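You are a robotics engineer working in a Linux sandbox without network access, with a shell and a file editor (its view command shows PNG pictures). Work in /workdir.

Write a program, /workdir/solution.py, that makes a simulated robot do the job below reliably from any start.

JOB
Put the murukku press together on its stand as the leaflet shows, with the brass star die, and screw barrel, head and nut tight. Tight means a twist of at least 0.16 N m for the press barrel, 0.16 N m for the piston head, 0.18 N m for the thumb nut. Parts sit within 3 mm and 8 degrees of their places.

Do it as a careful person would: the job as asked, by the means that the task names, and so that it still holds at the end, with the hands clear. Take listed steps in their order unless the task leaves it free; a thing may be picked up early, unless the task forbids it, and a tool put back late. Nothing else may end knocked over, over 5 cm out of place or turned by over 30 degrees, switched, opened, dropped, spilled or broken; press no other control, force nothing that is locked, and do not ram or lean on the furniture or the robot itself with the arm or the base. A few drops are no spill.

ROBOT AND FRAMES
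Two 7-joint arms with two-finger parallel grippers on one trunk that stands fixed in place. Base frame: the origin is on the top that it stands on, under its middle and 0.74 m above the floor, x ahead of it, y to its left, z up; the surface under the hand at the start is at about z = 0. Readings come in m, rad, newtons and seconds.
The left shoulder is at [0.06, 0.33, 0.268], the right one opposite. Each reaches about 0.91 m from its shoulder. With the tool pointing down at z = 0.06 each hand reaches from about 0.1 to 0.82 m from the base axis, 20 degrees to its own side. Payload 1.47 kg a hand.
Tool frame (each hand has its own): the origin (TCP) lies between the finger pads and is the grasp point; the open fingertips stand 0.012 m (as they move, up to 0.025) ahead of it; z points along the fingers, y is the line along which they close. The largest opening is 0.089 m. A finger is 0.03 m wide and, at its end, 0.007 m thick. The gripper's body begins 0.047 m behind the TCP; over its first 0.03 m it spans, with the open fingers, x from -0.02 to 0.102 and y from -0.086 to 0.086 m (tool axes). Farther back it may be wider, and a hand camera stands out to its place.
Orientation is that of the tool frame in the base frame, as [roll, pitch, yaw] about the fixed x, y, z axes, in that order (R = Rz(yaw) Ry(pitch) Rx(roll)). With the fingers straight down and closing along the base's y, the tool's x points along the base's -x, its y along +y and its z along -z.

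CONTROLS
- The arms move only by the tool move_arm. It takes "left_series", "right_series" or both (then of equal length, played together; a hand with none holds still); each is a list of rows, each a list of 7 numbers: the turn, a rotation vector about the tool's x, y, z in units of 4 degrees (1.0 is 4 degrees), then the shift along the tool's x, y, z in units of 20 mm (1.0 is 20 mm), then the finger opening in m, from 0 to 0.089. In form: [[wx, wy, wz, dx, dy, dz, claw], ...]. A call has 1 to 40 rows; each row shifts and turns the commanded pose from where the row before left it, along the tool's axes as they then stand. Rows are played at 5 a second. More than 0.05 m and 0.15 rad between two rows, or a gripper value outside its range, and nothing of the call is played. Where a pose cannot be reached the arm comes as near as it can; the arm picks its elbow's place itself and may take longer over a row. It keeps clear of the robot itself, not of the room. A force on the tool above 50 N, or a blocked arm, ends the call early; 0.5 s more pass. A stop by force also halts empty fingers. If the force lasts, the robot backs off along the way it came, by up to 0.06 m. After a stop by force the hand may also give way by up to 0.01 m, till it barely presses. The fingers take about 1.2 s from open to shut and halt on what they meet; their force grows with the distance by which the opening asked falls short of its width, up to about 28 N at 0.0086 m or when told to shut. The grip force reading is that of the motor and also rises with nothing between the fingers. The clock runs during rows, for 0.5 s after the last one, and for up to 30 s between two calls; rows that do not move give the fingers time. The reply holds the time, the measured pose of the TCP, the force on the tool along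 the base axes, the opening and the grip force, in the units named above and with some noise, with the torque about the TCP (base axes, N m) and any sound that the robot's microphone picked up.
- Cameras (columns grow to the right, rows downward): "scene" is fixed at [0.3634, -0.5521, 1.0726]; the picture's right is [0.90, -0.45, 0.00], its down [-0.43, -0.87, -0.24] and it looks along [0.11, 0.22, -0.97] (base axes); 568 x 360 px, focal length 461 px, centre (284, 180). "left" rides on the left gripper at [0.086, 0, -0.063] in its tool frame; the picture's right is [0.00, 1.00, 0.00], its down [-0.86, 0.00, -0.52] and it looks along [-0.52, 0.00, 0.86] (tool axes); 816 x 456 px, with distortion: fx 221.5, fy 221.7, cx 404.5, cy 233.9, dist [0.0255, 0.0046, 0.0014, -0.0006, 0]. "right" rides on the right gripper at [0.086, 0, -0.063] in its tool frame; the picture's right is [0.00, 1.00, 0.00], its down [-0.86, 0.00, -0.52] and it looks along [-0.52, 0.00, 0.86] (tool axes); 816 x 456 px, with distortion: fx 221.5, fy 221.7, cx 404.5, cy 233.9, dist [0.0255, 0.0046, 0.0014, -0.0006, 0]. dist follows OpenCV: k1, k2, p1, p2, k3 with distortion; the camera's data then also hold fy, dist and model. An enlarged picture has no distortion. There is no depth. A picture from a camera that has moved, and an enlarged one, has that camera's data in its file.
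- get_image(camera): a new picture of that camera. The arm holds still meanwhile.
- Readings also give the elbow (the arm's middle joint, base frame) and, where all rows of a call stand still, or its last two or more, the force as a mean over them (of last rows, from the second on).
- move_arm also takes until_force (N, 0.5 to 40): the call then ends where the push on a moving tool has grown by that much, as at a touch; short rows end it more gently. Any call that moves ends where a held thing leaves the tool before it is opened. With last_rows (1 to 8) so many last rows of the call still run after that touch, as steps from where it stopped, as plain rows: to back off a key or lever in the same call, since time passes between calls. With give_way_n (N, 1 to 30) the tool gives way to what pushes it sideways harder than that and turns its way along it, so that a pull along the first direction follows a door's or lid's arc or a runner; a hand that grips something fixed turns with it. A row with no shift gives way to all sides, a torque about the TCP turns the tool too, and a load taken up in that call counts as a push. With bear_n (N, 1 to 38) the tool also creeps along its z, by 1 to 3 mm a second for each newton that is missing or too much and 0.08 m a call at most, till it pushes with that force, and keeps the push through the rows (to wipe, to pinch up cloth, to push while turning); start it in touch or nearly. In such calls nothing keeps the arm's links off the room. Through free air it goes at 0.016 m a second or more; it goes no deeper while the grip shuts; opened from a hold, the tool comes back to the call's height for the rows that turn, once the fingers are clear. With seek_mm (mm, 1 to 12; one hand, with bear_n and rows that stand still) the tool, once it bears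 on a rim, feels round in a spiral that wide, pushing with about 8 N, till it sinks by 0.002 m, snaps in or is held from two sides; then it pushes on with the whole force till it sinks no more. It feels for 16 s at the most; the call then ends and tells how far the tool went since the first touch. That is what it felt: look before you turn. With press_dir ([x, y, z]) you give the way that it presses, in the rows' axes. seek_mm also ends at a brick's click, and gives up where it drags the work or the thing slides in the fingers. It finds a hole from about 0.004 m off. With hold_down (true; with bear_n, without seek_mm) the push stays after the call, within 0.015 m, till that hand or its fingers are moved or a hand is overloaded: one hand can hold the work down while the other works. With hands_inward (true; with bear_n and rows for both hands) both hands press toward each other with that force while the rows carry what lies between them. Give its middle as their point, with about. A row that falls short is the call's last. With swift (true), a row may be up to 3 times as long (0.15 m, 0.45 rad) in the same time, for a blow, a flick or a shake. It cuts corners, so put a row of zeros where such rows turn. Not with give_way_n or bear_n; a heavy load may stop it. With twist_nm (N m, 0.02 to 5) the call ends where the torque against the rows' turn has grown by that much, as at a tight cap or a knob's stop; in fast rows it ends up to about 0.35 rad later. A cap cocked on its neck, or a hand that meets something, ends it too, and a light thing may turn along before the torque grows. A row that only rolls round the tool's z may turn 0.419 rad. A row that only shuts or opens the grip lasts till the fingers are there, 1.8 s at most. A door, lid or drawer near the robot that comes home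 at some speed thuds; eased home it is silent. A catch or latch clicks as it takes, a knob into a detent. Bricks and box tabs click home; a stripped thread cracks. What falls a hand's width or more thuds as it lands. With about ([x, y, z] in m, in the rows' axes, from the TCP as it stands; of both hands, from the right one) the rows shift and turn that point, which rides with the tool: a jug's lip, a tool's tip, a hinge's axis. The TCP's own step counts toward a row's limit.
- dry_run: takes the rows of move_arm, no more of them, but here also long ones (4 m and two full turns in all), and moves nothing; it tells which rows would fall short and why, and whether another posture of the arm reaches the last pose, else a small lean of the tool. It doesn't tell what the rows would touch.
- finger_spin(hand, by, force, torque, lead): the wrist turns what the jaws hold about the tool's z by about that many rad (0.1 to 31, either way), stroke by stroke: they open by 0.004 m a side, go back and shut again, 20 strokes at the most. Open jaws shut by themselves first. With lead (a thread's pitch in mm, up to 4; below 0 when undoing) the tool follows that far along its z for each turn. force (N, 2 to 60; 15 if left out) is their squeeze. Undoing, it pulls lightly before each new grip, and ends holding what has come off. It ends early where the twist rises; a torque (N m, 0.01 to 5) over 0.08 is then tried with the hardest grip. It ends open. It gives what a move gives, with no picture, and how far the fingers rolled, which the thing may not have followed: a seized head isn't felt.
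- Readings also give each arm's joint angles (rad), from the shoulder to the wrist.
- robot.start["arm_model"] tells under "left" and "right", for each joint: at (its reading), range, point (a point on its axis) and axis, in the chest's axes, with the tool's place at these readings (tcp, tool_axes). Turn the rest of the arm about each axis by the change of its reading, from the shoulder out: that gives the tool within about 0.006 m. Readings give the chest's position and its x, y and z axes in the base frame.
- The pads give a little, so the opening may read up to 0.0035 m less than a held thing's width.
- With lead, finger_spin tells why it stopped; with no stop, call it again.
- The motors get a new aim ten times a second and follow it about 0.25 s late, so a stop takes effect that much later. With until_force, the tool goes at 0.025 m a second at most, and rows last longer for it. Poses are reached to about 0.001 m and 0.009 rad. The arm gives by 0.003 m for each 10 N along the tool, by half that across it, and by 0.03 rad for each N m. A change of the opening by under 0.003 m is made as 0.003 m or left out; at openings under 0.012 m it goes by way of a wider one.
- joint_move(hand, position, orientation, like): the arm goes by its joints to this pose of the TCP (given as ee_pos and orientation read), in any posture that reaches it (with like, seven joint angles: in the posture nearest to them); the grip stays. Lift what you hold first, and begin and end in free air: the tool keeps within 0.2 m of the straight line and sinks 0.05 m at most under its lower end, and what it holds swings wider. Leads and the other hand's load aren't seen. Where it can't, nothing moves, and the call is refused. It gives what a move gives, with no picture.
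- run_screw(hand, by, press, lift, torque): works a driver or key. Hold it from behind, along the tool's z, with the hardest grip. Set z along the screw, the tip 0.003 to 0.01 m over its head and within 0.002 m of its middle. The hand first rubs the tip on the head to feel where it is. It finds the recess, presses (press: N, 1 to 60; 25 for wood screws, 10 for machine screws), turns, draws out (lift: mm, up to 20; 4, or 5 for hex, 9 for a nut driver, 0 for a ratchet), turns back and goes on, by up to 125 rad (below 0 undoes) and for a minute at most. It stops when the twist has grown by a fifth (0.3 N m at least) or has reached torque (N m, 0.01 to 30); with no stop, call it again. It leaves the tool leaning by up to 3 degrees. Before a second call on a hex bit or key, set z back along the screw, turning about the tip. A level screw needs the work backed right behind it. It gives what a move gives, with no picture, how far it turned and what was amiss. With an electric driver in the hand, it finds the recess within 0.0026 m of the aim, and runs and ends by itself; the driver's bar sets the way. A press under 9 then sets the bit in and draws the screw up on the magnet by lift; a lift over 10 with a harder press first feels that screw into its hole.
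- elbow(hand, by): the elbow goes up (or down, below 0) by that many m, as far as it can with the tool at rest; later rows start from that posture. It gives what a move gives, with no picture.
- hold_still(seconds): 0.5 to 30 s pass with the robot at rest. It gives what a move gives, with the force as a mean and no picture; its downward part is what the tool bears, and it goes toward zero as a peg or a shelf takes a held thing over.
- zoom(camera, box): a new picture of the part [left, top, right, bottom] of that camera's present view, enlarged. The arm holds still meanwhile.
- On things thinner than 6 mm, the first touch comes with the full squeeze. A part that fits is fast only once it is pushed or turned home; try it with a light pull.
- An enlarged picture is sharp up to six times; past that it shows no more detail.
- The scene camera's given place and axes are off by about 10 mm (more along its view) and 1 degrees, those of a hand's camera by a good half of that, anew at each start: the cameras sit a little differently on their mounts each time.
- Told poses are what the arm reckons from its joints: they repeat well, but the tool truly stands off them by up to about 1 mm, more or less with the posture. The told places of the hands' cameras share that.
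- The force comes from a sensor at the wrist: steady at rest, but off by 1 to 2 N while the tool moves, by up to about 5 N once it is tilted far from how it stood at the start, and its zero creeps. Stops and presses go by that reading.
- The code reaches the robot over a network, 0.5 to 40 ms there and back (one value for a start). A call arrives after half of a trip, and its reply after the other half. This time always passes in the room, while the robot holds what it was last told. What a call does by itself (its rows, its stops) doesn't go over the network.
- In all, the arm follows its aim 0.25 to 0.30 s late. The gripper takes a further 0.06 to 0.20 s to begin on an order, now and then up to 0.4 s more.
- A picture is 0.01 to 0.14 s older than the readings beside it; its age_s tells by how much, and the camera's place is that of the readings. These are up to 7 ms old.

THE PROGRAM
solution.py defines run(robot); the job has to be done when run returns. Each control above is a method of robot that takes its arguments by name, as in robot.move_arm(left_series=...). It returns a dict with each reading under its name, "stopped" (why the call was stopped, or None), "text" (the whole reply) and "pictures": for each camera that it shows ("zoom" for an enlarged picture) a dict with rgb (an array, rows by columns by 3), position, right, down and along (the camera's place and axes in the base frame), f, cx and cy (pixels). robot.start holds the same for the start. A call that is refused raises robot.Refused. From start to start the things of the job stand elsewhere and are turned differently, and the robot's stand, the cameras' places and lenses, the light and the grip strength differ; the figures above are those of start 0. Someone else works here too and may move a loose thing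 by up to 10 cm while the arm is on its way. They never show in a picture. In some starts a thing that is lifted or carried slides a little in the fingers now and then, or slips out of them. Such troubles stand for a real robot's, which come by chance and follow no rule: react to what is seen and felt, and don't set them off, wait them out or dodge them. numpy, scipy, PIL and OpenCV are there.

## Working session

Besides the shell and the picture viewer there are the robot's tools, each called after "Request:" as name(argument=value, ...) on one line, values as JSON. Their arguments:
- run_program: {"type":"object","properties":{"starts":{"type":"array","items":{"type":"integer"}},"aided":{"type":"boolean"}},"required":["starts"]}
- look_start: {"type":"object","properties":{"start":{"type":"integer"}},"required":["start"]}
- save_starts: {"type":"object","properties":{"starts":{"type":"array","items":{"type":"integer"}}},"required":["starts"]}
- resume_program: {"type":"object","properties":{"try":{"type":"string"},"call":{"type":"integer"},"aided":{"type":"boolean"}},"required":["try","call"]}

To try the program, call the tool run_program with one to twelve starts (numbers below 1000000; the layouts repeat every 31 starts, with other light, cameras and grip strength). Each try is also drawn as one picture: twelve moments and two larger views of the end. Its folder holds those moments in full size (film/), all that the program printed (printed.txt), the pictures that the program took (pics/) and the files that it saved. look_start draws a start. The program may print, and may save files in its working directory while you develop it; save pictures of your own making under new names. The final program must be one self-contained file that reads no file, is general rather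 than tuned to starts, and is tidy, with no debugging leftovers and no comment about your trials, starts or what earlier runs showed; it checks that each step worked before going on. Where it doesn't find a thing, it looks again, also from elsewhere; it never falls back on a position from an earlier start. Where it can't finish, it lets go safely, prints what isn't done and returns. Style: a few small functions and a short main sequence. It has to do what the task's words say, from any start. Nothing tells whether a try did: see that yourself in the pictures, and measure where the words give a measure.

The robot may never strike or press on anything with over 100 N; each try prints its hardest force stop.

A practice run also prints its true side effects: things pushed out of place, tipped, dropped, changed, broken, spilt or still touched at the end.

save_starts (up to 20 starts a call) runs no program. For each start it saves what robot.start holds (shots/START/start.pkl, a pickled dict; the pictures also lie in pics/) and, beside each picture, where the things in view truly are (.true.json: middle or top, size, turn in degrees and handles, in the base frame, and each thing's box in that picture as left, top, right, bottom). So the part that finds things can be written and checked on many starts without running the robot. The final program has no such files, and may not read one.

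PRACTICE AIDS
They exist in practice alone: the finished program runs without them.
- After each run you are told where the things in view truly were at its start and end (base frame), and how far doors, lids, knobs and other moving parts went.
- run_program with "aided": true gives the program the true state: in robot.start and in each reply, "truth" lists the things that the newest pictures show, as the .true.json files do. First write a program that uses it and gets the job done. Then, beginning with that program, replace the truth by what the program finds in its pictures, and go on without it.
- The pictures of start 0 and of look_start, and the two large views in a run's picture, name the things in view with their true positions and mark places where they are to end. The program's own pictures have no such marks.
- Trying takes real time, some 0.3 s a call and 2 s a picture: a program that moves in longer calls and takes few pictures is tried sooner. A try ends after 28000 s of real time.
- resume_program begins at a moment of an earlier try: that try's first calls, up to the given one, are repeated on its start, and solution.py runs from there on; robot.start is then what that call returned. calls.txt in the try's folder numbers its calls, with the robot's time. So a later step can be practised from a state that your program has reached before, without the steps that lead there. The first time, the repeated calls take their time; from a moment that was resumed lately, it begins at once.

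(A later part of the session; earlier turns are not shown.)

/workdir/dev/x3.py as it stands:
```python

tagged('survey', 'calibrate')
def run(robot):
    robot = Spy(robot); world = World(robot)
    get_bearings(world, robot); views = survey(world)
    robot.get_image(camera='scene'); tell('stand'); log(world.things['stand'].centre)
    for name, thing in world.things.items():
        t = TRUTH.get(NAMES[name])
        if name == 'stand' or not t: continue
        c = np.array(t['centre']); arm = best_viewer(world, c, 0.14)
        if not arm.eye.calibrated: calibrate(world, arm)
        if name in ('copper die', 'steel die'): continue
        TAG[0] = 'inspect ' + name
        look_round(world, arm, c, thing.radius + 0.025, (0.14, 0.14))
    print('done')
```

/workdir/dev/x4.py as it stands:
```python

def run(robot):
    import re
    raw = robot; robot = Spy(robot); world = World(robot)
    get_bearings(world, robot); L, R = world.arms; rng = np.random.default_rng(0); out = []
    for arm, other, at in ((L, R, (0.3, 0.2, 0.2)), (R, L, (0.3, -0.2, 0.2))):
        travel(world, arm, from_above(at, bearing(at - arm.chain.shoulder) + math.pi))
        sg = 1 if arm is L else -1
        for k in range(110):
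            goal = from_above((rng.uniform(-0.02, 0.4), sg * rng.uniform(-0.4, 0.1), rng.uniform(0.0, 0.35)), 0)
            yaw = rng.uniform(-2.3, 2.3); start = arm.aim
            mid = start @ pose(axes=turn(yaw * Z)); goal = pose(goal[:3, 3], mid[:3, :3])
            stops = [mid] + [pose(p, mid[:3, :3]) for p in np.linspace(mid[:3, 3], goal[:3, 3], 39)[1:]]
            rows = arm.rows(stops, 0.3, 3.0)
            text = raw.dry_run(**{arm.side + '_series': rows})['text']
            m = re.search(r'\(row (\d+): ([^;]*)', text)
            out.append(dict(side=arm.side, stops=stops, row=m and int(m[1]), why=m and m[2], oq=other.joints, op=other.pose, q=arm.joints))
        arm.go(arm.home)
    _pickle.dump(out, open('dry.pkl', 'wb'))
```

```bash
cd /workdir/dev; cat spy.py x5.py x7.py x8.py; cat build.py dr.sh lg.sh
```

```text
# ---- development harness
import builtins, time as _time, pickle as _pickle
np.set_printoptions(precision=4, suppress=True, linewidth=200)
_log = open('log.txt', 'w')
def log(*a):
    builtins.print(*a, file=_log); _log.flush()
def print(*a):
    log('PRINT', *a)
    if not str(a[0]).startswith('Setback'): builtins.print(*a)
NAMES = {'stand':'press stand','ring':'die ring','star die':'star die','barrel':'press barrel','head':'piston head','crank':'crank','washer':'washer','nut':'thumb nut','steel die':'sev die','copper die':'ribbon die','leaflet':'murukku press leaflet'}
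TRUTH = {}
class Spy:
    def __init__(s, robot):
        s._r, s.start, s.Refused, s.n = robot, robot.start, robot.Refused, 0
        s.pics = 0; s.last = 'right'
        for t in robot.start.get('truth', []): TRUTH[t['name']] = t
    def __getattr__(s, name):
        def call(**k):
            t0 = _time.time(); s.n += 1
            try: r = getattr(s._r, name)(**k)
            except s._r.Refused as e:
                log('  #%d %s REFUSED %s' % (s.n, name, e)); raise
            for t in r.get('truth', []): TRUTH[t['name']] = t
            side = k.get('hand') or k.get('camera') or ('left' if 'left_series' in k else 'right' if 'right_series' in k else None)
            opts = {a.replace('left_series', 'n').replace('right_series', 'n'): (len(b) if 'series' in a else np.round(b, 4).tolist() if isinstance(b, (float, list)) else b) for a, b in k.items() if a not in ('hand', 'camera')}
            extra = [l for l in r['text'].split('\n') if l and not l.startswith(('left_', 'right_', 'chest', 'time', 'truth'))]
            if name in ('zoom', 'get_image'):
                s.pics += 1; log('  #%d %s %s pic%d' % (s.n, name, side, s.pics))
            elif name == 'dry_run':
                if 'would fall short' in r['text']: log('  #%d dry %s %.300s' % (s.n, side, r['text'].replace('\n', ' ')))
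            else:
                side = side or getattr(s, 'last', 'right'); s.last = side
                o = r[side + '_orientation']; R = Rotation.from_euler('xyz', o).as_matrix()
                log('  #%d %s %s %s t=%.0f p=%s tilt=%.1f yaw=%.0f f=%s tq=%s w=%.4f g=%.0f q=%s %s' % (s.n, name[:6], side[0], opts, r['time'], np.array(r[side + '_ee_pos']), np.degrees(np.arccos(min(1, -R[2, 2]))), np.degrees(np.arctan2(-R[1, 1] * 0 - R[0, 1], R[1, 1])), np.round(r[side + '_ft_force'], 1), np.round(r[side + '_torque'], 2), r[side + '_gripper_width'], r[side + '_gripper_force'], np.round(r[side + '_joint angles'], 1), ' | '.join(e for e in extra if 'joints allow' not in e).replace('the force on the tool changed by as much as was asked','FORCE')[:700]))
            return r
        return call
def tell(*names):
    for n in names:
        t = TRUTH.get(NAMES.get(n, n))
        if t: log('   TRUTH', n, t['centre'], 'yaw', t['yaw'], 'tilt', t['tilt'], t['foot_top_z'], {k: v for k, v in t.items() if k not in ('name', 'centre', 'yaw', 'tilt', 'foot_top_z', 'size', 'box')} or '')

SHOTS = []; TAG = ['']
def _wrap(name):
    plain = getattr(Arm, name)
    def call(self, *a):
        view = plain(self, *a)
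        SHOTS.append(dict(n=self.robot.n, kind='zoom' if name == 'zoom' else self.side, side=self.side, tag=TAG[0], pose=self.pose, width=self.width, args=a[:2], error=self.eye.error,
                          load=self.load and self.load.name, hold=self.grasp and self.grasp.hold, truth={k: dict(v) for k, v in TRUTH.items()}))
        _pickle.dump(SHOTS, open('shots.pkl', 'wb'))
        return view
    setattr(Arm, name, call)
_wrap('zoom'); _wrap('look')
def tagged(*names):
    for name in names:
        def wrapper(*a, _f=globals()[name], _n=name, **k):
            old = TAG[0]; TAG[0] = ' '.join([_n] + [x.name for x in a if isinstance(x, Thing)]); log('>', TAG[0], *[x.side for x in a if isinstance(x, Arm)])
            try: return _f(*a, **k)
            except Trouble as e: log('< TROUBLE in', TAG[0], ':', e); raise
            finally: TAG[0] = old
        globals()[name] = wrapper

import copy as _copy, os as _os, traceback as _tb
RESUME = None
def _truth(thing):
    t = TRUTH.get(NAMES.get(thing.name, ''))
    return 'true %s tilt %s yaw %s' % (t['centre'], t['tilt'], t['yaw']) if t else ''
def _after(name, show):
    f = globals()[name]
    def w(*a, **k):
        r = f(*a, **k); log('  =', name, show(r, *a)); return r
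    globals()[name] = w
def _where(thing): return 'lost' if thing.pose is None else '%s tilt %.1f' % (thing.centre, tilt_of(thing.pose))
_after('identify', lambda r, w, t, *a: '%s %s %s %s' % (t.name, r, _where(t), _truth(t)))
_after('inspect', lambda r, w, a, t: '%s %s %s %s' % (t.name, r, _where(t), _truth(t)))
_after('gauge_stack', lambda r, w, a: '%s stand %s %s | %s' % (w.axis, w.stack[0].pose[:2, 3], _truth(w.stack[0]), _truth(w.stack[-1])))
_after('choose_plan', lambda r, w, t, f: '%s %s %s' % (t.name, r[0] and r[0].side, r[1]))
_after('look_in_hand', lambda r, a: '%s %s slid %s %s %s' % (a.load.name, r, change(a.load.pose, a.pose @ a.grasp.hold), apply(a.pose @ a.grasp.hold, a.load.middle), _truth(a.load)))
_after('feel_top', lambda r, w, e: '%.4f expected %.4f' % (r, e))
_after('foot_height', lambda r, a: '%.4f' % r)
_after('fit_mounting', lambda r, e, *a: '%.2f %s' % (r, change(np.eye(4), e.error)))
_fit = fit
def fit(thing, start, views, *a, **k):
    r = _fit(thing, start, views, *a, **k)
    import sys
    who = sys._getframe(1).f_code.co_name
    if who in ('last_look', 'look_in_hand', 'check_press', 'fit_stack'): log('    fit', who, thing.name, '%.2f' % r[1], change(start, r[0]))
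    return r
tagged('shove', 'coax_die', 'survey', 'calibrate', 'inspect', 'search', 'gauge_stack', 'pick', 'put_down', 'look_in_hand', 'check_press', 'last_look', 'seat', 'feel_top', 'run_down', 'tighten_under_palm', 'tighten_nut', 'stop_steadying', 'recover', 'withdraw')
def _state(world):
    return dict(things={n: (t.pose, t.lost_at) for n, t in world.things.items()}, stack=[t.name for t in world.stack], gauged=world.gauged_by and world.gauged_by.side,
                boards=[b.pose for b in world.boards], leaflet=world.leaflet.pose, walls=world.walls, bare=world.bare, truth=TRUTH,
                arms=[dict(aim=a.aim, claw=a.claw, posts=a.posts, eye=vars(a.eye)) for a in world.arms])
def _restore(world, s):
    for n, (p, m) in s['things'].items(): world.things[n].pose = p
    world.stack = [world.things[n] for n in s['stack']]; world.gauged_by = next((a for a in world.arms if a.side == s['gauged']), None)
    for b, p in zip(world.boards, s['boards']): b.pose = p
    world.leaflet.pose, world.walls, world.bare = s['leaflet'], s['walls'], s['bare']; TRUTH.update(s['truth'])
    for a, d in zip(world.arms, s['arms']): a.aim, a.claw, a.posts = d['aim'], d['claw'], d['posts']; vars(a.eye).update(d['eye'])
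_persist, _run, CK = persist, run, {}
def persist(world, action, *a, **k):
    robot = world.arms[0].robot
    if action is stand_up: CK[-1] = (robot.n, _copy.deepcopy(_state(world))); _pickle.dump(CK, open('ck.pkl', 'wb')); log('==== STEP -1 call', robot.n)
    elif action.__name__ != 'wrapper' and a and isinstance(a[0], Thing):
        step = [i for i, s in enumerate(STEPS) if s[0] is action and s[1] == a[0].name][0]
        log('==== STEP', step, STEPS[step][2], 'call', robot.n, 'real %.0f cpu %.0f' % (_time.time() - T0, _time.process_time()))
        CK[step] = (robot.n, _copy.deepcopy(_state(world))); _pickle.dump(CK, open('ck.pkl', 'wb'))
    return _persist(world, action, *a, **k)
def run(robot):
    global T0
    T0 = _time.time(); robot = Spy(robot)
    try:
        if not RESUME:
            _pickle.dump({k: v for k, v in robot.start.items()}, open('start.pkl', 'wb')); _run(robot)
        else:
            d, first, last = RESUME; robot.n, s = _pickle.load(open(d + '/ck.pkl', 'rb'))[first]
            robot.start = _pickle.load(open(d + '/start.pkl', 'rb')); _pickle.dump(robot.start, open('start.pkl', 'wb'))
            world = World(robot); r = robot.hold_still(seconds=0.5)
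            for a in world.arms: a.read(r)
            _restore(world, s)
            if first < 0: persist(world, stand_up, world.things['barrel'], tries=3); first = 0
            for action, name, _ in STEPS[first:last]:
                if not persist(world, action, world.things[name]): print('FAILED', name); break
            else:
                if last >= len(STEPS): persist(world, withdraw, tries=2)
    except Exception:
        log(_tb.format_exc()); builtins.print(_tb.format_exc()[-600:])
    log('END real %.0f cpu %.0f' % (_time.time() - T0, _time.process_time()))

# drops on purpose, to practise the recovery
_rng = np.random.default_rng(int(_time.time() * 1000) % 100000); _DROP = {}; _play, _shut = Arm.play, Arm.shut_on; _N = {}
def shut_on(self, width):
    ok = _shut(self, width); import sys
    f = sys._getframe(1)
    if ok and f.f_code.co_name == 'pick':
        name, direct = f.f_locals['thing'].name, f.f_locals['direct']
        if _N.get(name, 0) < (3 if name in ('washer', 'nut', 'crank', 'star die') else 2) and _rng.uniform() < (0.8 if direct else 0.25):
            _DROP[self.side] = self.now + _rng.uniform(2, 10)
    return ok
def play(self, rows, **options):
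    due = _DROP.get(self.side)
    if due and self.load and not options:
        k = max(0, int((due - self.now - min(30, _time.process_time() - self.cpu)) / 0.2))
        if k < len(rows) and self.now < due + 1:
            del _DROP[self.side]; _N[self.load.name] = _N.get(self.load.name, 0) + 1
            rows = rows[:k] + [r[:6] + [min(OPEN, self.grasp.width + 0.014)] for r in rows[k:k + 3]]
            _play(self, rows); _play(self, [[0.0] * 6 + [rows[-1][6]]] * 3); self.aim = self.pose; self.look()
            r = _play(self, [[0.0] * 6 + [SHUT]])
            log('DROPPED', self.load.name, 'from', self.pose[:3, 3], _truth(self.load), 'stand', TRUTH['press stand']['centre'])
            return dict(r, stopped='the held thing left the tool %d' % self.robot.n)
    if not self.load or options: _DROP.pop(self.side, None) if not self.load and rows[-1][6] > 0 or options else None
    r = _play(self, rows, **options); self.now, self.cpu = r['time'], _time.process_time()
    return r
Arm.play, Arm.shut_on = play, shut_on

def resume_world(robot, d, first):
    robot.n, s = _pickle.load(open(d + '/ck.pkl', 'rb'))[first]
    robot.start = _pickle.load(open(d + '/start.pkl', 'rb')); _pickle.dump(robot.start, open('start.pkl', 'wb'))
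    world = World(robot); r = robot.hold_still(seconds=0.5)
    for a in world.arms: a.read(r)
    _restore(world, s)
    for a in world.arms: a.aim, a.claw = a.pose, min(OPEN, a.width)
    return world

def graze(arm, thing, pitch, short, push, yaw, off, ground, home=None):
    width = thing.waists[0][2]
    t = TRUTH[NAMES[thing.name]]; c = np.array(t['centre']) * (1, 1, 0) + ground * Z
    if t['tilt'] > 3 and t['tilt'] < 177: builtins.print('tilted', t); return 'T'
    axes = turn(yaw * Z) @ turn(math.radians(pitch) * Y) @ DOWN
    corner = axes @ (math.copysign(0.015, -axes[2, 0]), 0, finger_tip(width))
    inward = unit(axes[:, 2] * (1, 1, 0))
    tool = pose(c - corner - off * inward, axes)
    arm.claw = width + 0.007
    arm.go(shifted(arm.aim, 0.01 * Z), shifted(tool, 0.03 * Z)); arm.go(shifted(tool, 0.006 * Z))
    arm.feel(shifted(tool, -0.006 * Z), 2, 0.5 * MM)
    if push: arm.move(shifted(arm.aim, -push * Z))
    arm.grip(max(0, width - short)); w0 = arm.width; f0 = arm.force
    s = arm.move(shifted(arm.aim, 0.04 * Z), stride=0.008)
    held = arm.width > width - 0.003
    if held: arm.move(shifted(arm.aim, 0.04 * X), arm.aim, stride=0.03)
    arm.look(); t = TRUTH[NAMES[thing.name]]; ok = t['centre'][2] > ground + 0.015
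    if ok: arm.go(shifted(tool, 0.004 * Z + (0 if home is None else (home - c) * (1, 1, 0))), stride=0.012)
    arm.grip(width + 0.012); arm.go(shifted(arm.aim, 0.04 * Z)); arm.look()
    return ('ok' if ok else 'pop' if w0 < width - 0.003 else 'lost') + '(%.0f)' % f0

def run(robot):
    global T0
    T0 = _time.time(); robot = Spy(robot)
    world = resume_world(robot, '/workdir/runs/036_start14', 1); arm = world.arms[0]; die = world.things['star die']
    arm.look(); yaw = math.radians(180)
    home = np.array((0.283, 0.318, 0))
    for pitch in (-25, 25, 12, 40):
        for short, push in ((0.06, 0), (0.004, 0), (0.06, 0.002), (0.004, 0.002)):
            builtins.print(pitch, short, push, [graze(arm, die, pitch, short, push, yaw, off * MM, 0.012, home) for off in (-1, 2, 5)])
import sys,glob,os
# usage: build.py letters [extra files...]
letters=sys.argv[1]
out=''.join(open(f).read() for f in sorted(glob.glob('/workdir/dev/src/*.py')) if letters=='all' or os.path.basename(f)[0] in letters)
for f in sys.argv[2:]: out+=open('/workdir/dev/'+f).read()
compile(out,'solution.py','exec')
open('/workdir/solution.py','w').write(out); print(len(out.split('\n')),'lines')
#!/bin/bash
# compact story of a run
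/workdir/dev/lg.sh "$1" "${2:-STEP -1}" "${3:-^END}" 200 | grep -e '^DROPPED' -e '^PRINT' -e '^====' -e '^END' -e '^> shove' -e '^> coax' -e '= inspect' -e '= identify.*False' -e '^> search' -e '^> pick' -e 'Error' | grep -v 'held thing left the tool [0-9]' | sed 's/PRINT Setback://; s/==== STEP/STEP/; s/ = inspect/ insp/; s/ yaw [-0-9.]*//; s/ = identify \(.*\) False.*/ noid/; s/^> //; s/ stand \[.*//; s/ real.*//; s/\(0\.[0-9][0-9][0-9]\)[0-9]/\1/g; s/0\././g; s/ True//; s/, / /g' | awk '{printf "%s%s", (/^DROP|^STEP/?"\n":"; "), $0}' | sed 's/\(; *noid\)\{3,\}/; noid+/g; s/; pick [a-z ]* \(l\|r\)[a-z]*/; P\1/g; s/search [a-z ]*;/S;/g' | cut -c1-${4:-600}; echo
#!/bin/bash
# usage: lg.sh run [from-pattern] [to-pattern] [width] ; full call lines
sed -n "/${2:-.}/,/${3:-^END}/p" /workdir/runs/$1/log.txt | sed 's/ q=\[[^]]*\]//; s/; the commanded pose.*//; s/move_a /mv /; s/  */ /g; s/{.n.: /{/; s/stopped in row \([0-9]*\) ([a-z]* hand):/row\1/; s/ tilt=0.[0-9]//; s/\[ /[/g' | tr -d "'" | grep -v -e ' zoom ' -e ' get_image ' | cut -c1-${4:-220}
```

```bash
cd /workdir; cat runs/037_start14/printed.txt | head -60 | cut -c1-220; cat dev/t33.py dev/util.py
```

```text
-25 0.06 0 ['ok(4)', 'ok(4)', 'ok(4)']
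-25 0.004 0 ['lost(4)', 'ok(4)', 'ok(4)']
-25 0.06 0.002 ['ok(11)', 'ok(12)', 'lost(12)']
-25 0.004 0.002 ['ok(11)', 'ok(11)', 'ok(11)']
Traceback (most recent call last):
  File "solution.py", line 2177, in run
    builtins.print(pitch, short, push, [graze(arm, die, pitch, short, push, yaw, off * MM, 0.012, home) for off in (-1, 2, 5)])
                                        ~~~~~^^^^^^^^^^^^^^^^^^^^^^^^^^^^^^^^^^^^^^^^^^^^^^^^^^^^^^^^^^
  File "solution.py", line 2157, in graze
    arm.go(shifted(arm.aim, 0.01 * Z), shifted(tool, 0.03 * Z)); arm.go(shifted(tool, 0.006 * Z))
    ~~~~~~^^^^^^^^^^^^^^^^^^^^^^^^^^^^^^^^^^^^^^^^^^^^^^^^^^^^^
  File "solution.py", line 618, in go
    raise Trouble(f"the {self.side} arm fell short")
<run_path>.Trouble: the left arm fell short
"""Offline world from a checkpoint."""
from mock import *
import time
def world_at(run,step,g=None):
    g=g or src('abcdefghijk'); d='/workdir/runs/'+run; st=pickle.load(open(d+'/start.pkl','rb')); s=pickle.load(open(d+'/ck.pkl','rb'))[step][1]
    robot=Mock(g,int(run.split('start')[1])%31); world=g['World'](robot)
    for n,(p,m) in s['things'].items(): world.things[n].pose=p
    world.stack=[world.things[n] for n in s['stack']]
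    for b,p in zip(world.boards,s['boards']): b.pose=p
    world.leaflet.pose,world.walls,world.bare=s['leaflet'],s['walls'],s['bare']
    for a,e in zip(world.arms,s['arms']): a.posts=e['posts']; vars(a.eye).update(e['eye'])
    return g,world,robot
if __name__=='__main__':
  for rn,c,yaw in (('035_start8',(0.826,-0.557),-59),('035_start5',(0.257,-0.157),-28)):
    g,w,r=world_at(rn,4); globals().update(g); cr=w.things['crank']
    for sgn in (90,-90):
      cr.pose=pose((*c,0.012*(rn[-1]=='8')*0),turn(np.radians(yaw)*Z))@resting(cr,sgn)
      G=list(all_grasps(cr,False)); arm=w.arms[1]; R=reachable(w,arm,[x.tool for x in G]); pts=w.obstacles(but=[cr])
      G2=[x for x,ok in zip(G,R) if ok]; G3=[x for x in G2 if fits_round(cr,x)]; G4=[x for x in G3 if room_at(w,x.tool,x,pts)>MM]; G5=[x for x in G4 if stances(cr,x)]
      print(rn,sgn,len(G),len(G2),len(G3),len(G4),len(G5))
      for x in sorted(G5,key=lambda x:x.cost+stances(cr,x)[0][0])[:5]: print('  ',x.width,np.degrees(slant(x.tool)).round(),np.degrees(slant(inverse(x.hold))).round(),round(x.cost,2),round(stances(cr,x)[0][0],2))
import json,pickle,numpy as np,cv2,sys,os
from PIL import Image
sys.path.insert(0,'/workdir/dev')
np.set_printoptions(precision=4,suppress=True,linewidth=160)
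def load(s):
    d=pickle.load(open(f'/workdir/shots/{s}/start.pkl','rb'))
    if 'pictures' not in d: d['pictures']={c:d[c] for c in('scene','left','right')}
    return d
def true(s):
    T={}
    for ss in {s,s%31,s%31+31}:
      for c in ['scene','left','right']:
        f=f'/workdir/shots/{ss}/pics/000_{c}.true.json'
        if os.path.exists(f):
            for t in json.load(open(f))['things']: T[t['name']]=t
    return T
def proj(pic,P):
    d=np.asarray(P)-pic['position']; z=d@pic['along']
    x=(d@pic['right'])/z; y=(d@pic['down'])/z
    if 'dist' in pic:
        k1,k2,p1,p2,_=pic['dist']; r=x*x+y*y; g=1+k1*r+k2*r*r
        x,y=x*g+2*p1*x*y+p2*(r+2*x*x),y*g+p1*(r+2*y*y)+2*p2*x*y
    return np.stack([pic['cx']+pic['f']*x,pic['cy']+pic.get('fy',pic['f'])*y],-1)
def loadpic(path):
    d=json.load(open(path.replace('.png','.json')))
    d={k:(np.array(v) if isinstance(v,list) else v) for k,v in d.items()}
    d['rgb']=np.array(Image.open(path).convert('RGB')); return d
def grid(ims,cols,out,maxw=1900):
    w=max(i.shape[1] for i in ims);h=max(i.shape[0] for i in ims); rows=-(-len(ims)//cols)
    M=np.zeros((h*rows,w*cols,3),np.uint8)
    for k,i in enumerate(ims):
        if i.ndim==2: i=np.dstack([i]*3)
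        M[(k//cols)*h:(k//cols)*h+i.shape[0],(k%cols)*w:(k%cols)*w+i.shape[1]]=i
    if M.shape[1]>maxw: M=cv2.resize(M,(maxw,int(M.shape[0]*maxw/M.shape[1])),interpolation=cv2.INTER_AREA)
    Image.fromarray(M).save(out)
import glob
def src(files='abcd'):
    g={}
    for f in sorted(glob.glob('/workdir/dev/src/*.py')):
        if os.path.basename(f)[0] in files: exec(compile(open(f).read(),f,'exec'),g)
    return g
def draw(g,view,thing,frame,im=None,col=(0,255,0)):
    if im is None: im=view.rgb.copy()
    for c,P,uv,n in g['outline'](view,thing,frame):
        for u,v in uv:
            if abs(u)<5000 and abs(v)<5000: cv2.circle(im,(int(round(u)),int(round(v))),1,col,-1)
    return im

def run_views(g,run,want=None):
    """Views of a run, rebuilt from its saved pictures; the eyes carry the last calibration."""
    d=glob.glob('/workdir/runs/'+run)[0]; S=pickle.load(open(d+'/shots.pkl','rb'))
    eyes={c:g['Eye'](loadpic(d+'/pics/000_%s.png'%c)) for c in('left','right')}
    files={k:sorted((f for f in glob.glob(d+'/pics/*_%s.png'%k) if '/000_' not in f),key=lambda f:int(os.path.basename(f).split('_')[0])) for k in('zoom','left','right')}
    for sh in S:
        sh['file']=files[sh['kind']].pop(0)
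        if want and not want(sh): continue
        p=loadpic(sh['file'])
        sh['view']=g['View'](p,eyes[sh['side']],[g['apply'](sh['pose'],1.03*k) for k in g['gripper_corners'](sh['width'])[:7]])
    for sh in S: eyes[sh['side']].error=sh['error']
    return S,eyes
NAMES = {'stand':'press stand','ring':'die ring','star die':'star die','barrel':'press barrel','head':'piston head','crank':'crank','washer':'washer','nut':'thumb nut','steel die':'sev die','copper die':'ribbon die','leaflet':'murukku press leaflet'}
```

```bash
cd /workdir; dev/lg.sh 036_start14 'DROPPED star' 'STEP 2' 200 | grep -A9 '^> pick' | head -90
```

```text
> pick star die right
 #190 mv r {17} t=366 p=[0.2044 0.2695 0.1089] tilt=12.6 yaw=105 f=[-0.4 -0.1 -0.3] tq=[0. -0.05 -0.01] w=0.0624 g=0 
> last_look star die right
 fit last_look star die 1.00 [-0.0004 -0.0014 0. 0. 0. 0.0571]
 #192 mv r {1} t=366 p=[0.2027 0.2759 0.0808] tilt=12.6 yaw=105 f=[0.3 0. -0.1] tq=[0.01 0.03 0. ] w=0.0624 g=0 
 #193 mv r {14, until_force: 6} t=370 p=[0.198 0.2832 0.0404] tilt=12.6 yaw=105 f=[-0.4 -0.4 -0.1] tq=[0.03 -0.06 -0.03] w=0.0624 g=0 
 #194 mv r {1} t=372 p=[0.1975 0.2832 0.0403] tilt=12.6 yaw=105 f=[-0.6 0.3 -0.3] tq=[-0.03 -0.07 -0.01] w=0.0000 g=19 
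 #195 mv r {1} t=373 p=[0.1972 0.2834 0.0404] tilt=12.6 yaw=105 f=[-0.4 0.4 -0.3] tq=[-0.05 -0.06 -0.01] w=0.0631 g=0 
 #196 mv r {5} t=375 p=[0.2046 0.2699 0.1095] tilt=12.7 yaw=105 f=[-0.6 0.2 0. ] tq=[-0.04 -0.08 -0.02] w=0.0631 g=0 
< TROUBLE in pick star die : the fingers have missed the star die
--
> pick star die left
 #229 mv l {8} t=439 p=[0.3098 0.3126 0.1021] tilt=24.6 yaw=175 f=[0.5 -0.3 0. ] tq=[0.06 0.05 -0.01] w=0.0564 g=0 
> last_look star die left
 fit last_look star die 1.00 [-0.0006 0.0004 0. 0. 0. 0.0135]
 #231 mv l {1} t=439 p=[0.2977 0.3137 0.0749] tilt=25.1 yaw=175 f=[0.5 -0.4 -0.1] tq=[0.06 0.07 -0.01] w=0.0564 g=0 
 #232 mv l {12, until_force: 6} t=442 p=[0.281 0.3147 0.0448] tilt=25.0 yaw=175 f=[0.8 -0.2 -0.2] tq=[0.05 0.1 0. ] w=0.0564 g=0 
 #233 mv l {24, until_force: 2} t=446 p=[0.2814 0.3152 0.0379] tilt=25.0 yaw=175 f=[1. 0.1 0.3] tq=[0.03 0.09 0.02] w=0.0564 g=0 row16 FORCE
 #234 mv l {1} t=448 p=[0.2843 0.3142 0.0423] tilt=24.4 yaw=175 f=[1. -2.1 12.9] tq=[-0.02 0.01 0.01] w=0.0000 g=17 
 #235 mv l {1} t=450 p=[0.2843 0.3142 0.0423] tilt=24.4 yaw=175 f=[0.5 -0.1 -0.1] tq=[0.04 0.07 0.01] w=0.0571 g=0 
 #236 mv l {5} t=452 p=[0.3102 0.3126 0.1013] tilt=24.8 yaw=175 f=[0.5 -0.2 -0.2] tq=[0.05 0.07 0. ] w=0.0571 g=0 
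--
> pick star die left
 #246 mv l {23} t=476 p=[0.3083 0.3221 0.1015] tilt=24.9 yaw=-166 f=[0.5 -0.2 -0.1] tq=[0.05 0.07 -0.01] w=0.0569 g=0 
> last_look star die left
 fit last_look star die 1.00 [-0.0004 0.0004 0. -0. 0. 0.0069]
 #248 mv l {1} t=477 p=[0.2965 0.3188 0.0749] tilt=24.9 yaw=-166 f=[0.5 -0.3 -0.2] tq=[0.05 0.08 -0.01] w=0.0569 g=0 
 #249 mv l {12, until_force: 6} t=480 p=[0.2807 0.3149 0.0452] tilt=24.9 yaw=-166 f=[0.5 -0.2 -0.2] tq=[0.05 0.07 -0.01] w=0.0569 g=0 
 #250 mv l {24, until_force: 2} t=483 p=[0.2805 0.3148 0.0377] tilt=24.9 yaw=-166 f=[1.1 -0.2 0.9] tq=[0.07 0.06 -0.02] w=0.0569 g=0 row15 FORCE
 #251 mv l {1} t=485 p=[0.2835 0.3155 0.0432] tilt=24.6 yaw=-166 f=[1.5 0.3 10.6] tq=[0.08 0.05 -0.02] w=0.0029 g=4 
 #252 mv l {1} t=487 p=[0.2834 0.3158 0.0427] tilt=24.6 yaw=-166 f=[0.6 -0.3 -0.2] tq=[0.05 0.08 -0.01] w=0.0569 g=0 
 #253 mv l {5} t=489 p=[0.3087 0.3225 0.102 ] tilt=25.0 yaw=-166 f=[0.4 -0.2 -0.2] tq=[0.04 0.06 -0.01] w=0.0569 g=0 
--
> pick star die left
 #263 mv l {26} t=512 p=[0.3092 0.3235 0.1008] tilt=24.6 yaw=-166 f=[0.4 -0.2 -0.2] tq=[0.04 0.05 -0.01] w=0.0569 g=0 
> last_look star die left
 fit last_look star die 1.00 [-0.0007 0.0001 0. -0. 0. -0.0035]
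 #265 mv l {1} t=513 p=[0.2961 0.3195 0.0737] tilt=25.0 yaw=-166 f=[0.5 -0.4 -0.6] tq=[0.07 0.09 -0.03] w=0.0569 g=0 
 #266 mv l {12, until_force: 6} t=516 p=[0.2803 0.3155 0.0444] tilt=25.0 yaw=-166 f=[0.6 -0.4 -0.1] tq=[0.07 0.07 -0.03] w=0.0569 g=0 
 #267 mv l {24, until_force: 2} t=520 p=[0.2803 0.3157 0.0378] tilt=25.0 yaw=-166 f=[0.3 -0.3 0. ] tq=[0.06 0.05 -0.01] w=0.0569 g=0 row14 FORCE
 #268 mv l {1} t=522 p=[0.2841 0.3158 0.0428] tilt=24.6 yaw=-166 f=[1.6 -1.4 10.6] tq=[0.02 -0.1 -0.03] w=0.0000 g=0 
 #269 mv l {1} t=524 p=[0.2838 0.3158 0.0427] tilt=24.7 yaw=-166 f=[0.3 -0.5 -0.1] tq=[0.08 0.04 -0.03] w=0.0571 g=0 
 #270 mv l {5} t=525 p=[0.309 0.3232 0.1017] tilt=24.9 yaw=-166 f=[0.2 -0.2 0. ] tq=[0.04 0.01 -0.02] w=0.0571 g=0 
--
> pick star die left
 #280 mv l {26} t=549 p=[0.3085 0.3234 0.1011] tilt=24.9 yaw=-165 f=[0.2 -0.3 0. ] tq=[0.06 0.01 -0.02] w=0.0569 g=0 
> last_look star die left
 fit last_look star die 1.00 [-0.0006 0.0001 0. -0. 0. 0.0224]
 #282 mv l {1} t=550 p=[0.2963 0.3207 0.0741] tilt=24.9 yaw=-165 f=[0.3 -0.2 0.1] tq=[0.04 0.02 0. ] w=0.0569 g=0 
 #283 mv l {12, until_force: 6} t=553 p=[0.2804 0.3162 0.0442] tilt=24.9 yaw=-165 f=[0.1 -0.3 -0.2] tq=[0.05 0.01 -0.02] w=0.0569 g=0 
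 #284 mv l {24, until_force: 2} t=556 p=[0.2796 0.3159 0.0381] tilt=24.9 yaw=-165 f=[0.4 -0.3 0. ] tq=[0.06 0.04 -0.02] w=0.0569 g=0 row15 FORCE
 #285 mv l {1} t=558 p=[0.2829 0.3167 0.0436] tilt=24.7 yaw=-165 f=[0. 1.7 12.1] tq=[0.24 0.02 -0.04] w=0.0108 g=5 
 #286 mv l {1} t=560 p=[0.283 0.3167 0.0437] tilt=24.6 yaw=-165 f=[0.4 -0.1 0. ] tq=[0.03 0.04 -0.01] w=0.0571 g=0 
 #287 mv l {5} t=561 p=[0.3083 0.3239 0.1012] tilt=25.0 yaw=-165 f=[0.7 -0.4 -0.2] tq=[0.07 0.07 -0.03] w=0.0571 g=0 
```

```bash
cd /workdir; dev/lg.sh 037_start14 . END 200 | head -24; grep -c . runs/037_start14/log.txt
```

```text
 #153 hold_s r {seconds: 0.5} t=441 p=[0.2985 -0.2549 0.5498] yaw=-163 f=[-0.3 -0.1 -0.1] tq=[0.02 -0.04 0. ] w=0.0888 g=0 
 #155 mv l {2} t=442 p=[0.2749 0.3136 0.0688] tilt=25.0 yaw=-180 f=[0.8 -0.1 -0.8] tq=[0.04 0.14 0. ] w=0.0564 g=0 
 #156 mv l {1} t=442 p=[0.2746 0.3139 0.0447] tilt=25.0 yaw=180 f=[0.2 0. -0.2] tq=[0.01 0.02 0.02] w=0.0564 g=0 
 #157 mv l {24, until_force: 2} t=446 p=[0.2748 0.3143 0.038 ] tilt=24.9 yaw=180 f=[0.5 -0.2 0.4] tq=[0.06 0.05 -0.01] w=0.0564 g=0 row16 FORCE
 #158 mv l {1} t=448 p=[0.2755 0.3139 0.0393] tilt=24.6 yaw=180 f=[1. -0.7 3.5] tq=[0.02 0.04 -0.04] w=0.0480 g=22 
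 #159 mv l {5} t=449 p=[0.2742 0.3138 0.0786] tilt=24.7 yaw=-180 f=[0.8 -0.2 -0.5] tq=[0.04 0.1 -0.01] w=0.0480 g=21 
 #160 mv l {4} t=450 p=[0.2748 0.3136 0.0777] tilt=24.7 yaw=180 f=[0.6 -0.2 -0.5] tq=[0.05 0.08 0. ] w=0.0480 g=22 
 #162 mv l {3} t=452 p=[0.2773 0.3176 0.0434] tilt=24.8 yaw=-180 f=[0.8 -0.5 -0.2] tq=[0.09 0.08 -0.02] w=0.0480 g=22 
 #163 mv l {1} t=453 p=[0.2782 0.3172 0.0431] tilt=24.8 yaw=-180 f=[0.5 -0.5 -0.2] tq=[0.09 0.06 -0.03] w=0.0607 g=0 
 #164 mv l {1} t=453 p=[0.2775 0.3167 0.0835] tilt=24.6 yaw=-180 f=[1. -0.1 -0.2] tq=[0.04 0.12 0. ] w=0.0607 g=0 
 #165 mv l {1} t=454 p=[0.2786 0.3186 0.0833] tilt=25.2 yaw=-180 f=[0.4 -0.4 -0.1] tq=[0.07 0.06 0. ] w=0.0607 g=0 
 #167 mv l {2} t=455 p=[0.2831 0.3184 0.0692] tilt=25.2 yaw=-180 f=[0.8 -0.1 -0.1] tq=[0.06 0.1 -0.01] w=0.0559 g=0 
 #168 mv l {1} t=456 p=[0.2835 0.3189 0.0452] tilt=25.3 yaw=-180 f=[1. -0.5 -0.2] tq=[0.08 0.13 -0.02] w=0.0559 g=0 
 #169 mv l {24, until_force: 2} t=459 p=[0.2831 0.3186 0.0382] tilt=25.1 yaw=-180 f=[0.7 0.2 0.5] tq=[0.03 0.05 0. ] w=0.0559 g=0 row15 FORCE
 #170 mv l {1} t=461 p=[0.2834 0.3188 0.0392] tilt=25.2 yaw=180 f=[1.3 -1.6 3.1] tq=[0.01 0.03 -0.02] w=0.0480 g=23 
 #171 mv l {5} t=462 p=[0.2825 0.3186 0.0784] tilt=25.3 yaw=180 f=[0.5 -0.1 -0.8] tq=[0.05 0.09 -0.01] w=0.0480 g=22 
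 #172 mv l {4} t=464 p=[0.2829 0.319 0.0781] tilt=25.2 yaw=180 f=[0.6 -0.3 -0.6] tq=[0.07 0.1 -0.01] w=0.0480 g=22 
 #174 mv l {3} t=465 p=[0.2807 0.3182 0.0429] tilt=25.3 yaw=180 f=[0.8 -0.4 -0.4] tq=[0.06 0.09 -0.02] w=0.0480 g=22 
 #175 mv l {1} t=466 p=[0.2807 0.3182 0.0429] tilt=25.3 yaw=180 f=[0.8 -0.2 0. ] tq=[0.05 0.1 0. ] w=0.0607 g=0 
 #176 mv l {1} t=467 p=[0.2809 0.3171 0.0831] tilt=25.1 yaw=180 f=[1. -0.3 0. ] tq=[0.06 0.13 -0.02] w=0.0607 g=0 
 #178 mv l {2} t=468 p=[0.2837 0.3174 0.0685] tilt=25.3 yaw=180 f=[0.5 -0.4 -0.2] tq=[0.07 0.07 -0.01] w=0.0559 g=0 
 #179 mv l {1} t=468 p=[0.2842 0.3179 0.0452] tilt=25.3 yaw=180 f=[0.5 -0.2 0.1] tq=[0.03 0.05 0.01] w=0.0559 g=0 
 #180 mv l {24, until_force: 2} t=472 p=[0.2833 0.3179 0.038 ] tilt=25.1 yaw=180 f=[0.6 0.2 0.6] tq=[0.01 0.04 0.01] w=0.0559 g=0 row15 FORCE
 #181 mv l {1} t=474 p=[0.284 0.3175 0.0393] tilt=24.9 yaw=180 f=[1.1 -1.6 3.2] tq=[0.01 0.07 0.05] w=0.0480 g=23 
142
```

```bash
cd /workdir; dev/lg.sh 036_start14 'DROPPED star' 'STEP 2' 200 | grep -e 'inspect' -e 'fit_mount' | head -20; dev/lg.sh 036_start14 . 'STEP 2' 200 | grep -e fit_mount -e gauge_stack; cat dev/mock.py | head -60
```

```text
> inspect star die right
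 = inspect star die True [0.1959 0.2866 0.0234] tilt 18.0 true [0.195, 0.286, 0.021] tilt 18 yaw -86.0
> inspect star die right
 = inspect star die False lost true [0.28, 0.314, 0.013] tilt 0 yaw -49.0
> inspect star die left
 = inspect star die True [0.2813 0.3142 0.0132] tilt 0.0 true [0.28, 0.314, 0.013] tilt 0 yaw -49.0
> inspect star die left
 = inspect star die True [0.2811 0.3154 0.0132] tilt 0.0 true [0.28, 0.315, 0.013] tilt 0 yaw -48.0
> inspect star die left
 = inspect star die True [0.2811 0.3162 0.0132] tilt 0.0 true [0.28, 0.316, 0.013] tilt 0 yaw -49.0
> inspect star die left
 = inspect star die True [0.2809 0.3164 0.0132] tilt 0.0 true [0.28, 0.316, 0.013] tilt 0 yaw -49.0
 = fit_mounting 1.00 [-0.0032 -0.0001 -0.0047 0.0072 0.0102 -0.0067]
 = fit_mounting 1.00 [0.0019 0.001 -0.0129 0.002 -0.0031 0.0101]
> gauge_stack right
 = gauge_stack [0.2015 -0.045 -0. ] stand [0.2015 -0.045 ] true [0.2, -0.046, 0.011] tilt 0 yaw -175.0 | true [0.2, -0.046, 0.011] tilt 0 yaw -175.0
> gauge_stack left
 = gauge_stack [0.202 -0.0454 0. ] stand [0.2015 -0.0456] true [0.2, -0.046, 0.011] tilt 0 yaw -175.0 | true [0.201, -0.046, 0.025] tilt 0 yaw -74.0
"""Kinematic stand-in for the robot: no physics, no pictures."""
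from util import *
class Mock:
    class Refused(Exception): pass
    def __init__(s, g, start):
        s.g=g; s.start=load(start); s.t=0; s.calls=0; s.pics=0; s.dry=0; s.dryfail=0
        R=g['Rotation']; chest=g['pose'](s.start['chest position'],np.transpose(s.start['chest axes']))
        s.ch={k:g['Chain'](s.start['arm_model'][k],chest) for k in('left','right')}
        s.P={k:g['pose'](s.start[k+'_ee_pos'],R.from_euler('xyz',s.start[k+'_orientation']).as_matrix()) for k in s.ch}
        s.q={k:np.array(s.start[k+'_joint angles']) for k in s.ch}; s.w={k:0.089 for k in s.ch}
        s.mount={k:g['inverse'](s.P[k])@g['pose'](p['position'],np.c_[p['right'],p['down'],p['along']]) for k,p in s.start['pictures'].items() if k in s.ch}
        s.held={}; s.track=[]
    def ik(s,side,q,G):
        g=s.g; ch=s.ch[side]; q=q.copy()
        for _ in range(30):
            F,pv,ax=ch.forward(q[None]); F,pv,ax=F[0],pv[0],ax[0]
            m=np.r_[G[:3,3]-F[:3,3],0.2*g['turn_vector'](G[:3,:3]@F[:3,:3].T)]
            if np.linalg.norm(m)<2e-4: return q,True
            J=np.c_[np.cross(ax,F[:3,3]-pv),0.2*ax]; W=J*np.array([1,1,.2,1,.5,1,1])[:,None]
            st=W@np.linalg.solve(J.T@W+2e-4*np.eye(6),m)
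            N=np.eye(7)-W@np.linalg.solve(J.T@W+2e-4*np.eye(6),J.T)
            q=np.clip(q+st/max(1,abs(st).max()/.4)+N@(np.array([0,0,-.15,0,0,0,0])*q),ch.limits[:,0]+.02,ch.limits[:,1]-.02)
        return q,np.linalg.norm(m)<2e-3
    def body(s,side,q,P):
        pv=s.ch[side].forward(q[None])[1][0]
        return np.vstack([np.linspace(pv[1],pv[3],6),np.linspace(pv[3],pv[5],6),np.linspace(P[:3,3],s.g['apply'](P,[0,0,-.3]),6)])
    def sim(s,side,rows,long=False):
        g=s.g; P=s.P[side].copy(); q=s.q[side]; why=None; o='left' if side=='right' else 'right'; B=s.body(o,s.q[o],s.P[o]); path=[]
        if not 1<=len(rows)<=40: raise s.Refused('rows %d'%len(rows))
        for i,r in enumerate(rows):
            w=np.radians(4)*np.array(r[:3]); d=0.02*np.array(r[3:6])
            if not long and (np.linalg.norm(d)>.05 or (np.linalg.norm(w)>.15 and (np.linalg.norm(w[:2])>1e-3 or abs(w[2])>.419))): raise s.Refused('long row')
            n=int(max(1,np.ceil(np.linalg.norm(d)/.05),np.ceil(np.linalg.norm(w)/.3)))
            for k in range(1,n+1):
                Q=P@g['pose'](d*k/n,g['turn'](w*k/n)); q,ok=s.ik(side,q,Q)
                if not ok: why=why or 'limits row %d q=%s'%(i,q.round(1))
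                A=s.body(side,q,Q)
                if np.linalg.norm(A[:,None]-B,axis=2).min()<0.06: why=why or 'other arm'
                path.append((Q,q))
            P=Q
        return P,q,why,path
    def reply(s,**k):
        r=dict(stopped=None,text='',time=s.t,pictures={})
        for a in s.ch:
            r.update({a+'_ee_pos':s.P[a][:3,3].copy(),a+'_orientation':s.g['Rotation'].from_matrix(s.P[a][:3,:3]).as_euler('xyz'),a+'_joint angles':s.q[a],a+'_gripper_width':s.w[a],a+'_gripper_force':0,a+'_ft_force':np.zeros(3),a+'_torque':np.zeros(3)})
        r.update(k); s.calls+=1; return r
    def move_arm(s,**k):
        side='left' if 'left_series' in k else 'right'; rows=k[side+'_series']
        P,q,why,path=s.sim(side,rows)
        if why: print('   MOCK falls short',side,why,P[:3,3])
        s.track+=[(side,)+p for p in path]
        s.P[side],s.q[side]=P,q; s.w[side]=max(rows[-1][6],s.held.get(side,0)); s.t+=.2*len(rows)+.5
        return s.reply()
    def dry_run(s,**k):
        side='left' if 'left_series' in k else 'right'; why=s.sim(side,k[side+'_series'],True)[2]; s.dry+=1; s.dryfail+=bool(why)
        return s.reply(text='would fall short '+why if why else 'ok')
    def hold_still(s,seconds): s.t+=seconds; return s.reply()
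    def pic(s,camera):
        p=dict(s.start['pictures'][camera]); s.pics+=1; p['rgb']=p['rgb'][:8,:8]; p.pop('dist',0)
        if camera in s.ch:
```

```bash
cd /workdir; grep -n -i -e graz dev/src_v1/*.py dev/src_v2/*.py | cut -c1-220; ls runs | tr '\n' ' '; for f in dev/x1.py dev/x2.py dev/x3.py dev/x4.py dev/x6.py; do echo "== $f"; grep -n -i -e 'graz' -e 'flat' -e pitch $f | head -8 | cut -c1-200; done
```

```text
dev/src_v2/i_grasp.py:11:    In a grazing grasp the fingertips slide over whatever a thin thing lies on.
dev/src_v2/i_grasp.py:14:    def __init__(self, tool, hold, width, cost, grazing=False):
dev/src_v2/i_grasp.py:15:        self.tool, self.hold, self.width, self.cost, self.grazing = tool, hold, width, cost, grazing
dev/src_v2/i_grasp.py:16:        self.opening = min(OPEN, width + (0.008 if grazing else 0.014))
dev/src_v2/i_grasp.py:69:            yield Grasp(frame @ tool, inverse(tool), width, 1.5, grazing=True)
dev/src_v2/i_grasp.py:110:        room = fits_round(thing, grasp) and room_at(world, backed(grasp.tool, 0.004 * grasp.grazing), grasp, points)
dev/src_v2/i_grasp.py:134:    bumped = arm.feel(backed(grasp.tool, 0.005 * grasp.grazing), 6, 3 * MM)
dev/src_v2/i_grasp.py:135:    if grasp.grazing and not bumped:
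002_start1 004_start1 005_start18 006_start18 007_start18 008_start18 010_start40 011_start28 012_start28 013_start28 014_start28 015_start28 016_start28 017_start28 018_start28 019_start28 020_start28 021_start28 022_start28 023_start0 023_start1 023_start13 024_start1 025_start11 025_start16 025_start18 025_start20 025_start22 025_start24 025_start25 025_start26 025_start29 025_start3 025_start6 025_start8 026_start1 026_start2 026_start28 026_start3 027_start2 027_start28 027_start3 028_start28 029_start0 029_start1 029_start13 029_start18 029_start2 029_start3 030_start18 031_start0 031_start1 031_start13 031_start18 031_start2 031_start3 032_start0 032_start1 032_start11 032_start13 032_start18 032_start4 032_start6 032_start8 033_start0 034_start0 035_start1 035_start11 035_start12 035_start20 035_start23 035_start4 035_start5 035_start8 036_start10 036_start14 036_start7 036_start9 037_start14 == dev/x1.py
== dev/x2.py
16:    for az, pitch, z in itertools.product(YAWS, np.radians([-90, -85, -80, 80, 70, 60]), (0.075, 0.085, 0.095)):
17:        axes = turn(az * Z) @ turn(pitch * Y) @ DOWN
== dev/x3.py
== dev/x4.py
== dev/x6.py
10:def graze(world, arm, thing, pitch, short, push, yaw, off=0.0):
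14:    axes = turn(yaw * Z) @ turn(math.radians(pitch) * Y) @ DOWN
15:    side = 0 if pitch == 0 else math.copysign(0.015 - off, -axes[2, 0])
27:    builtins.print('%s pitch %d short %.1f push %.1f off %.0f: z0 %.1f z1 %.1f w %.1f g %.0f f %.1f -> w %.1f z %.3f tilt %s %s' % (thing.name, pitch, short * 1e3, push * 1e3, off * 1e3, z0 * 1e3, 
40:            for pitch, short, push, off in VARIANTS:
41:                try: graze(world, arm, die, pitch, short * MM, push * MM, yaw, off * MM)
```

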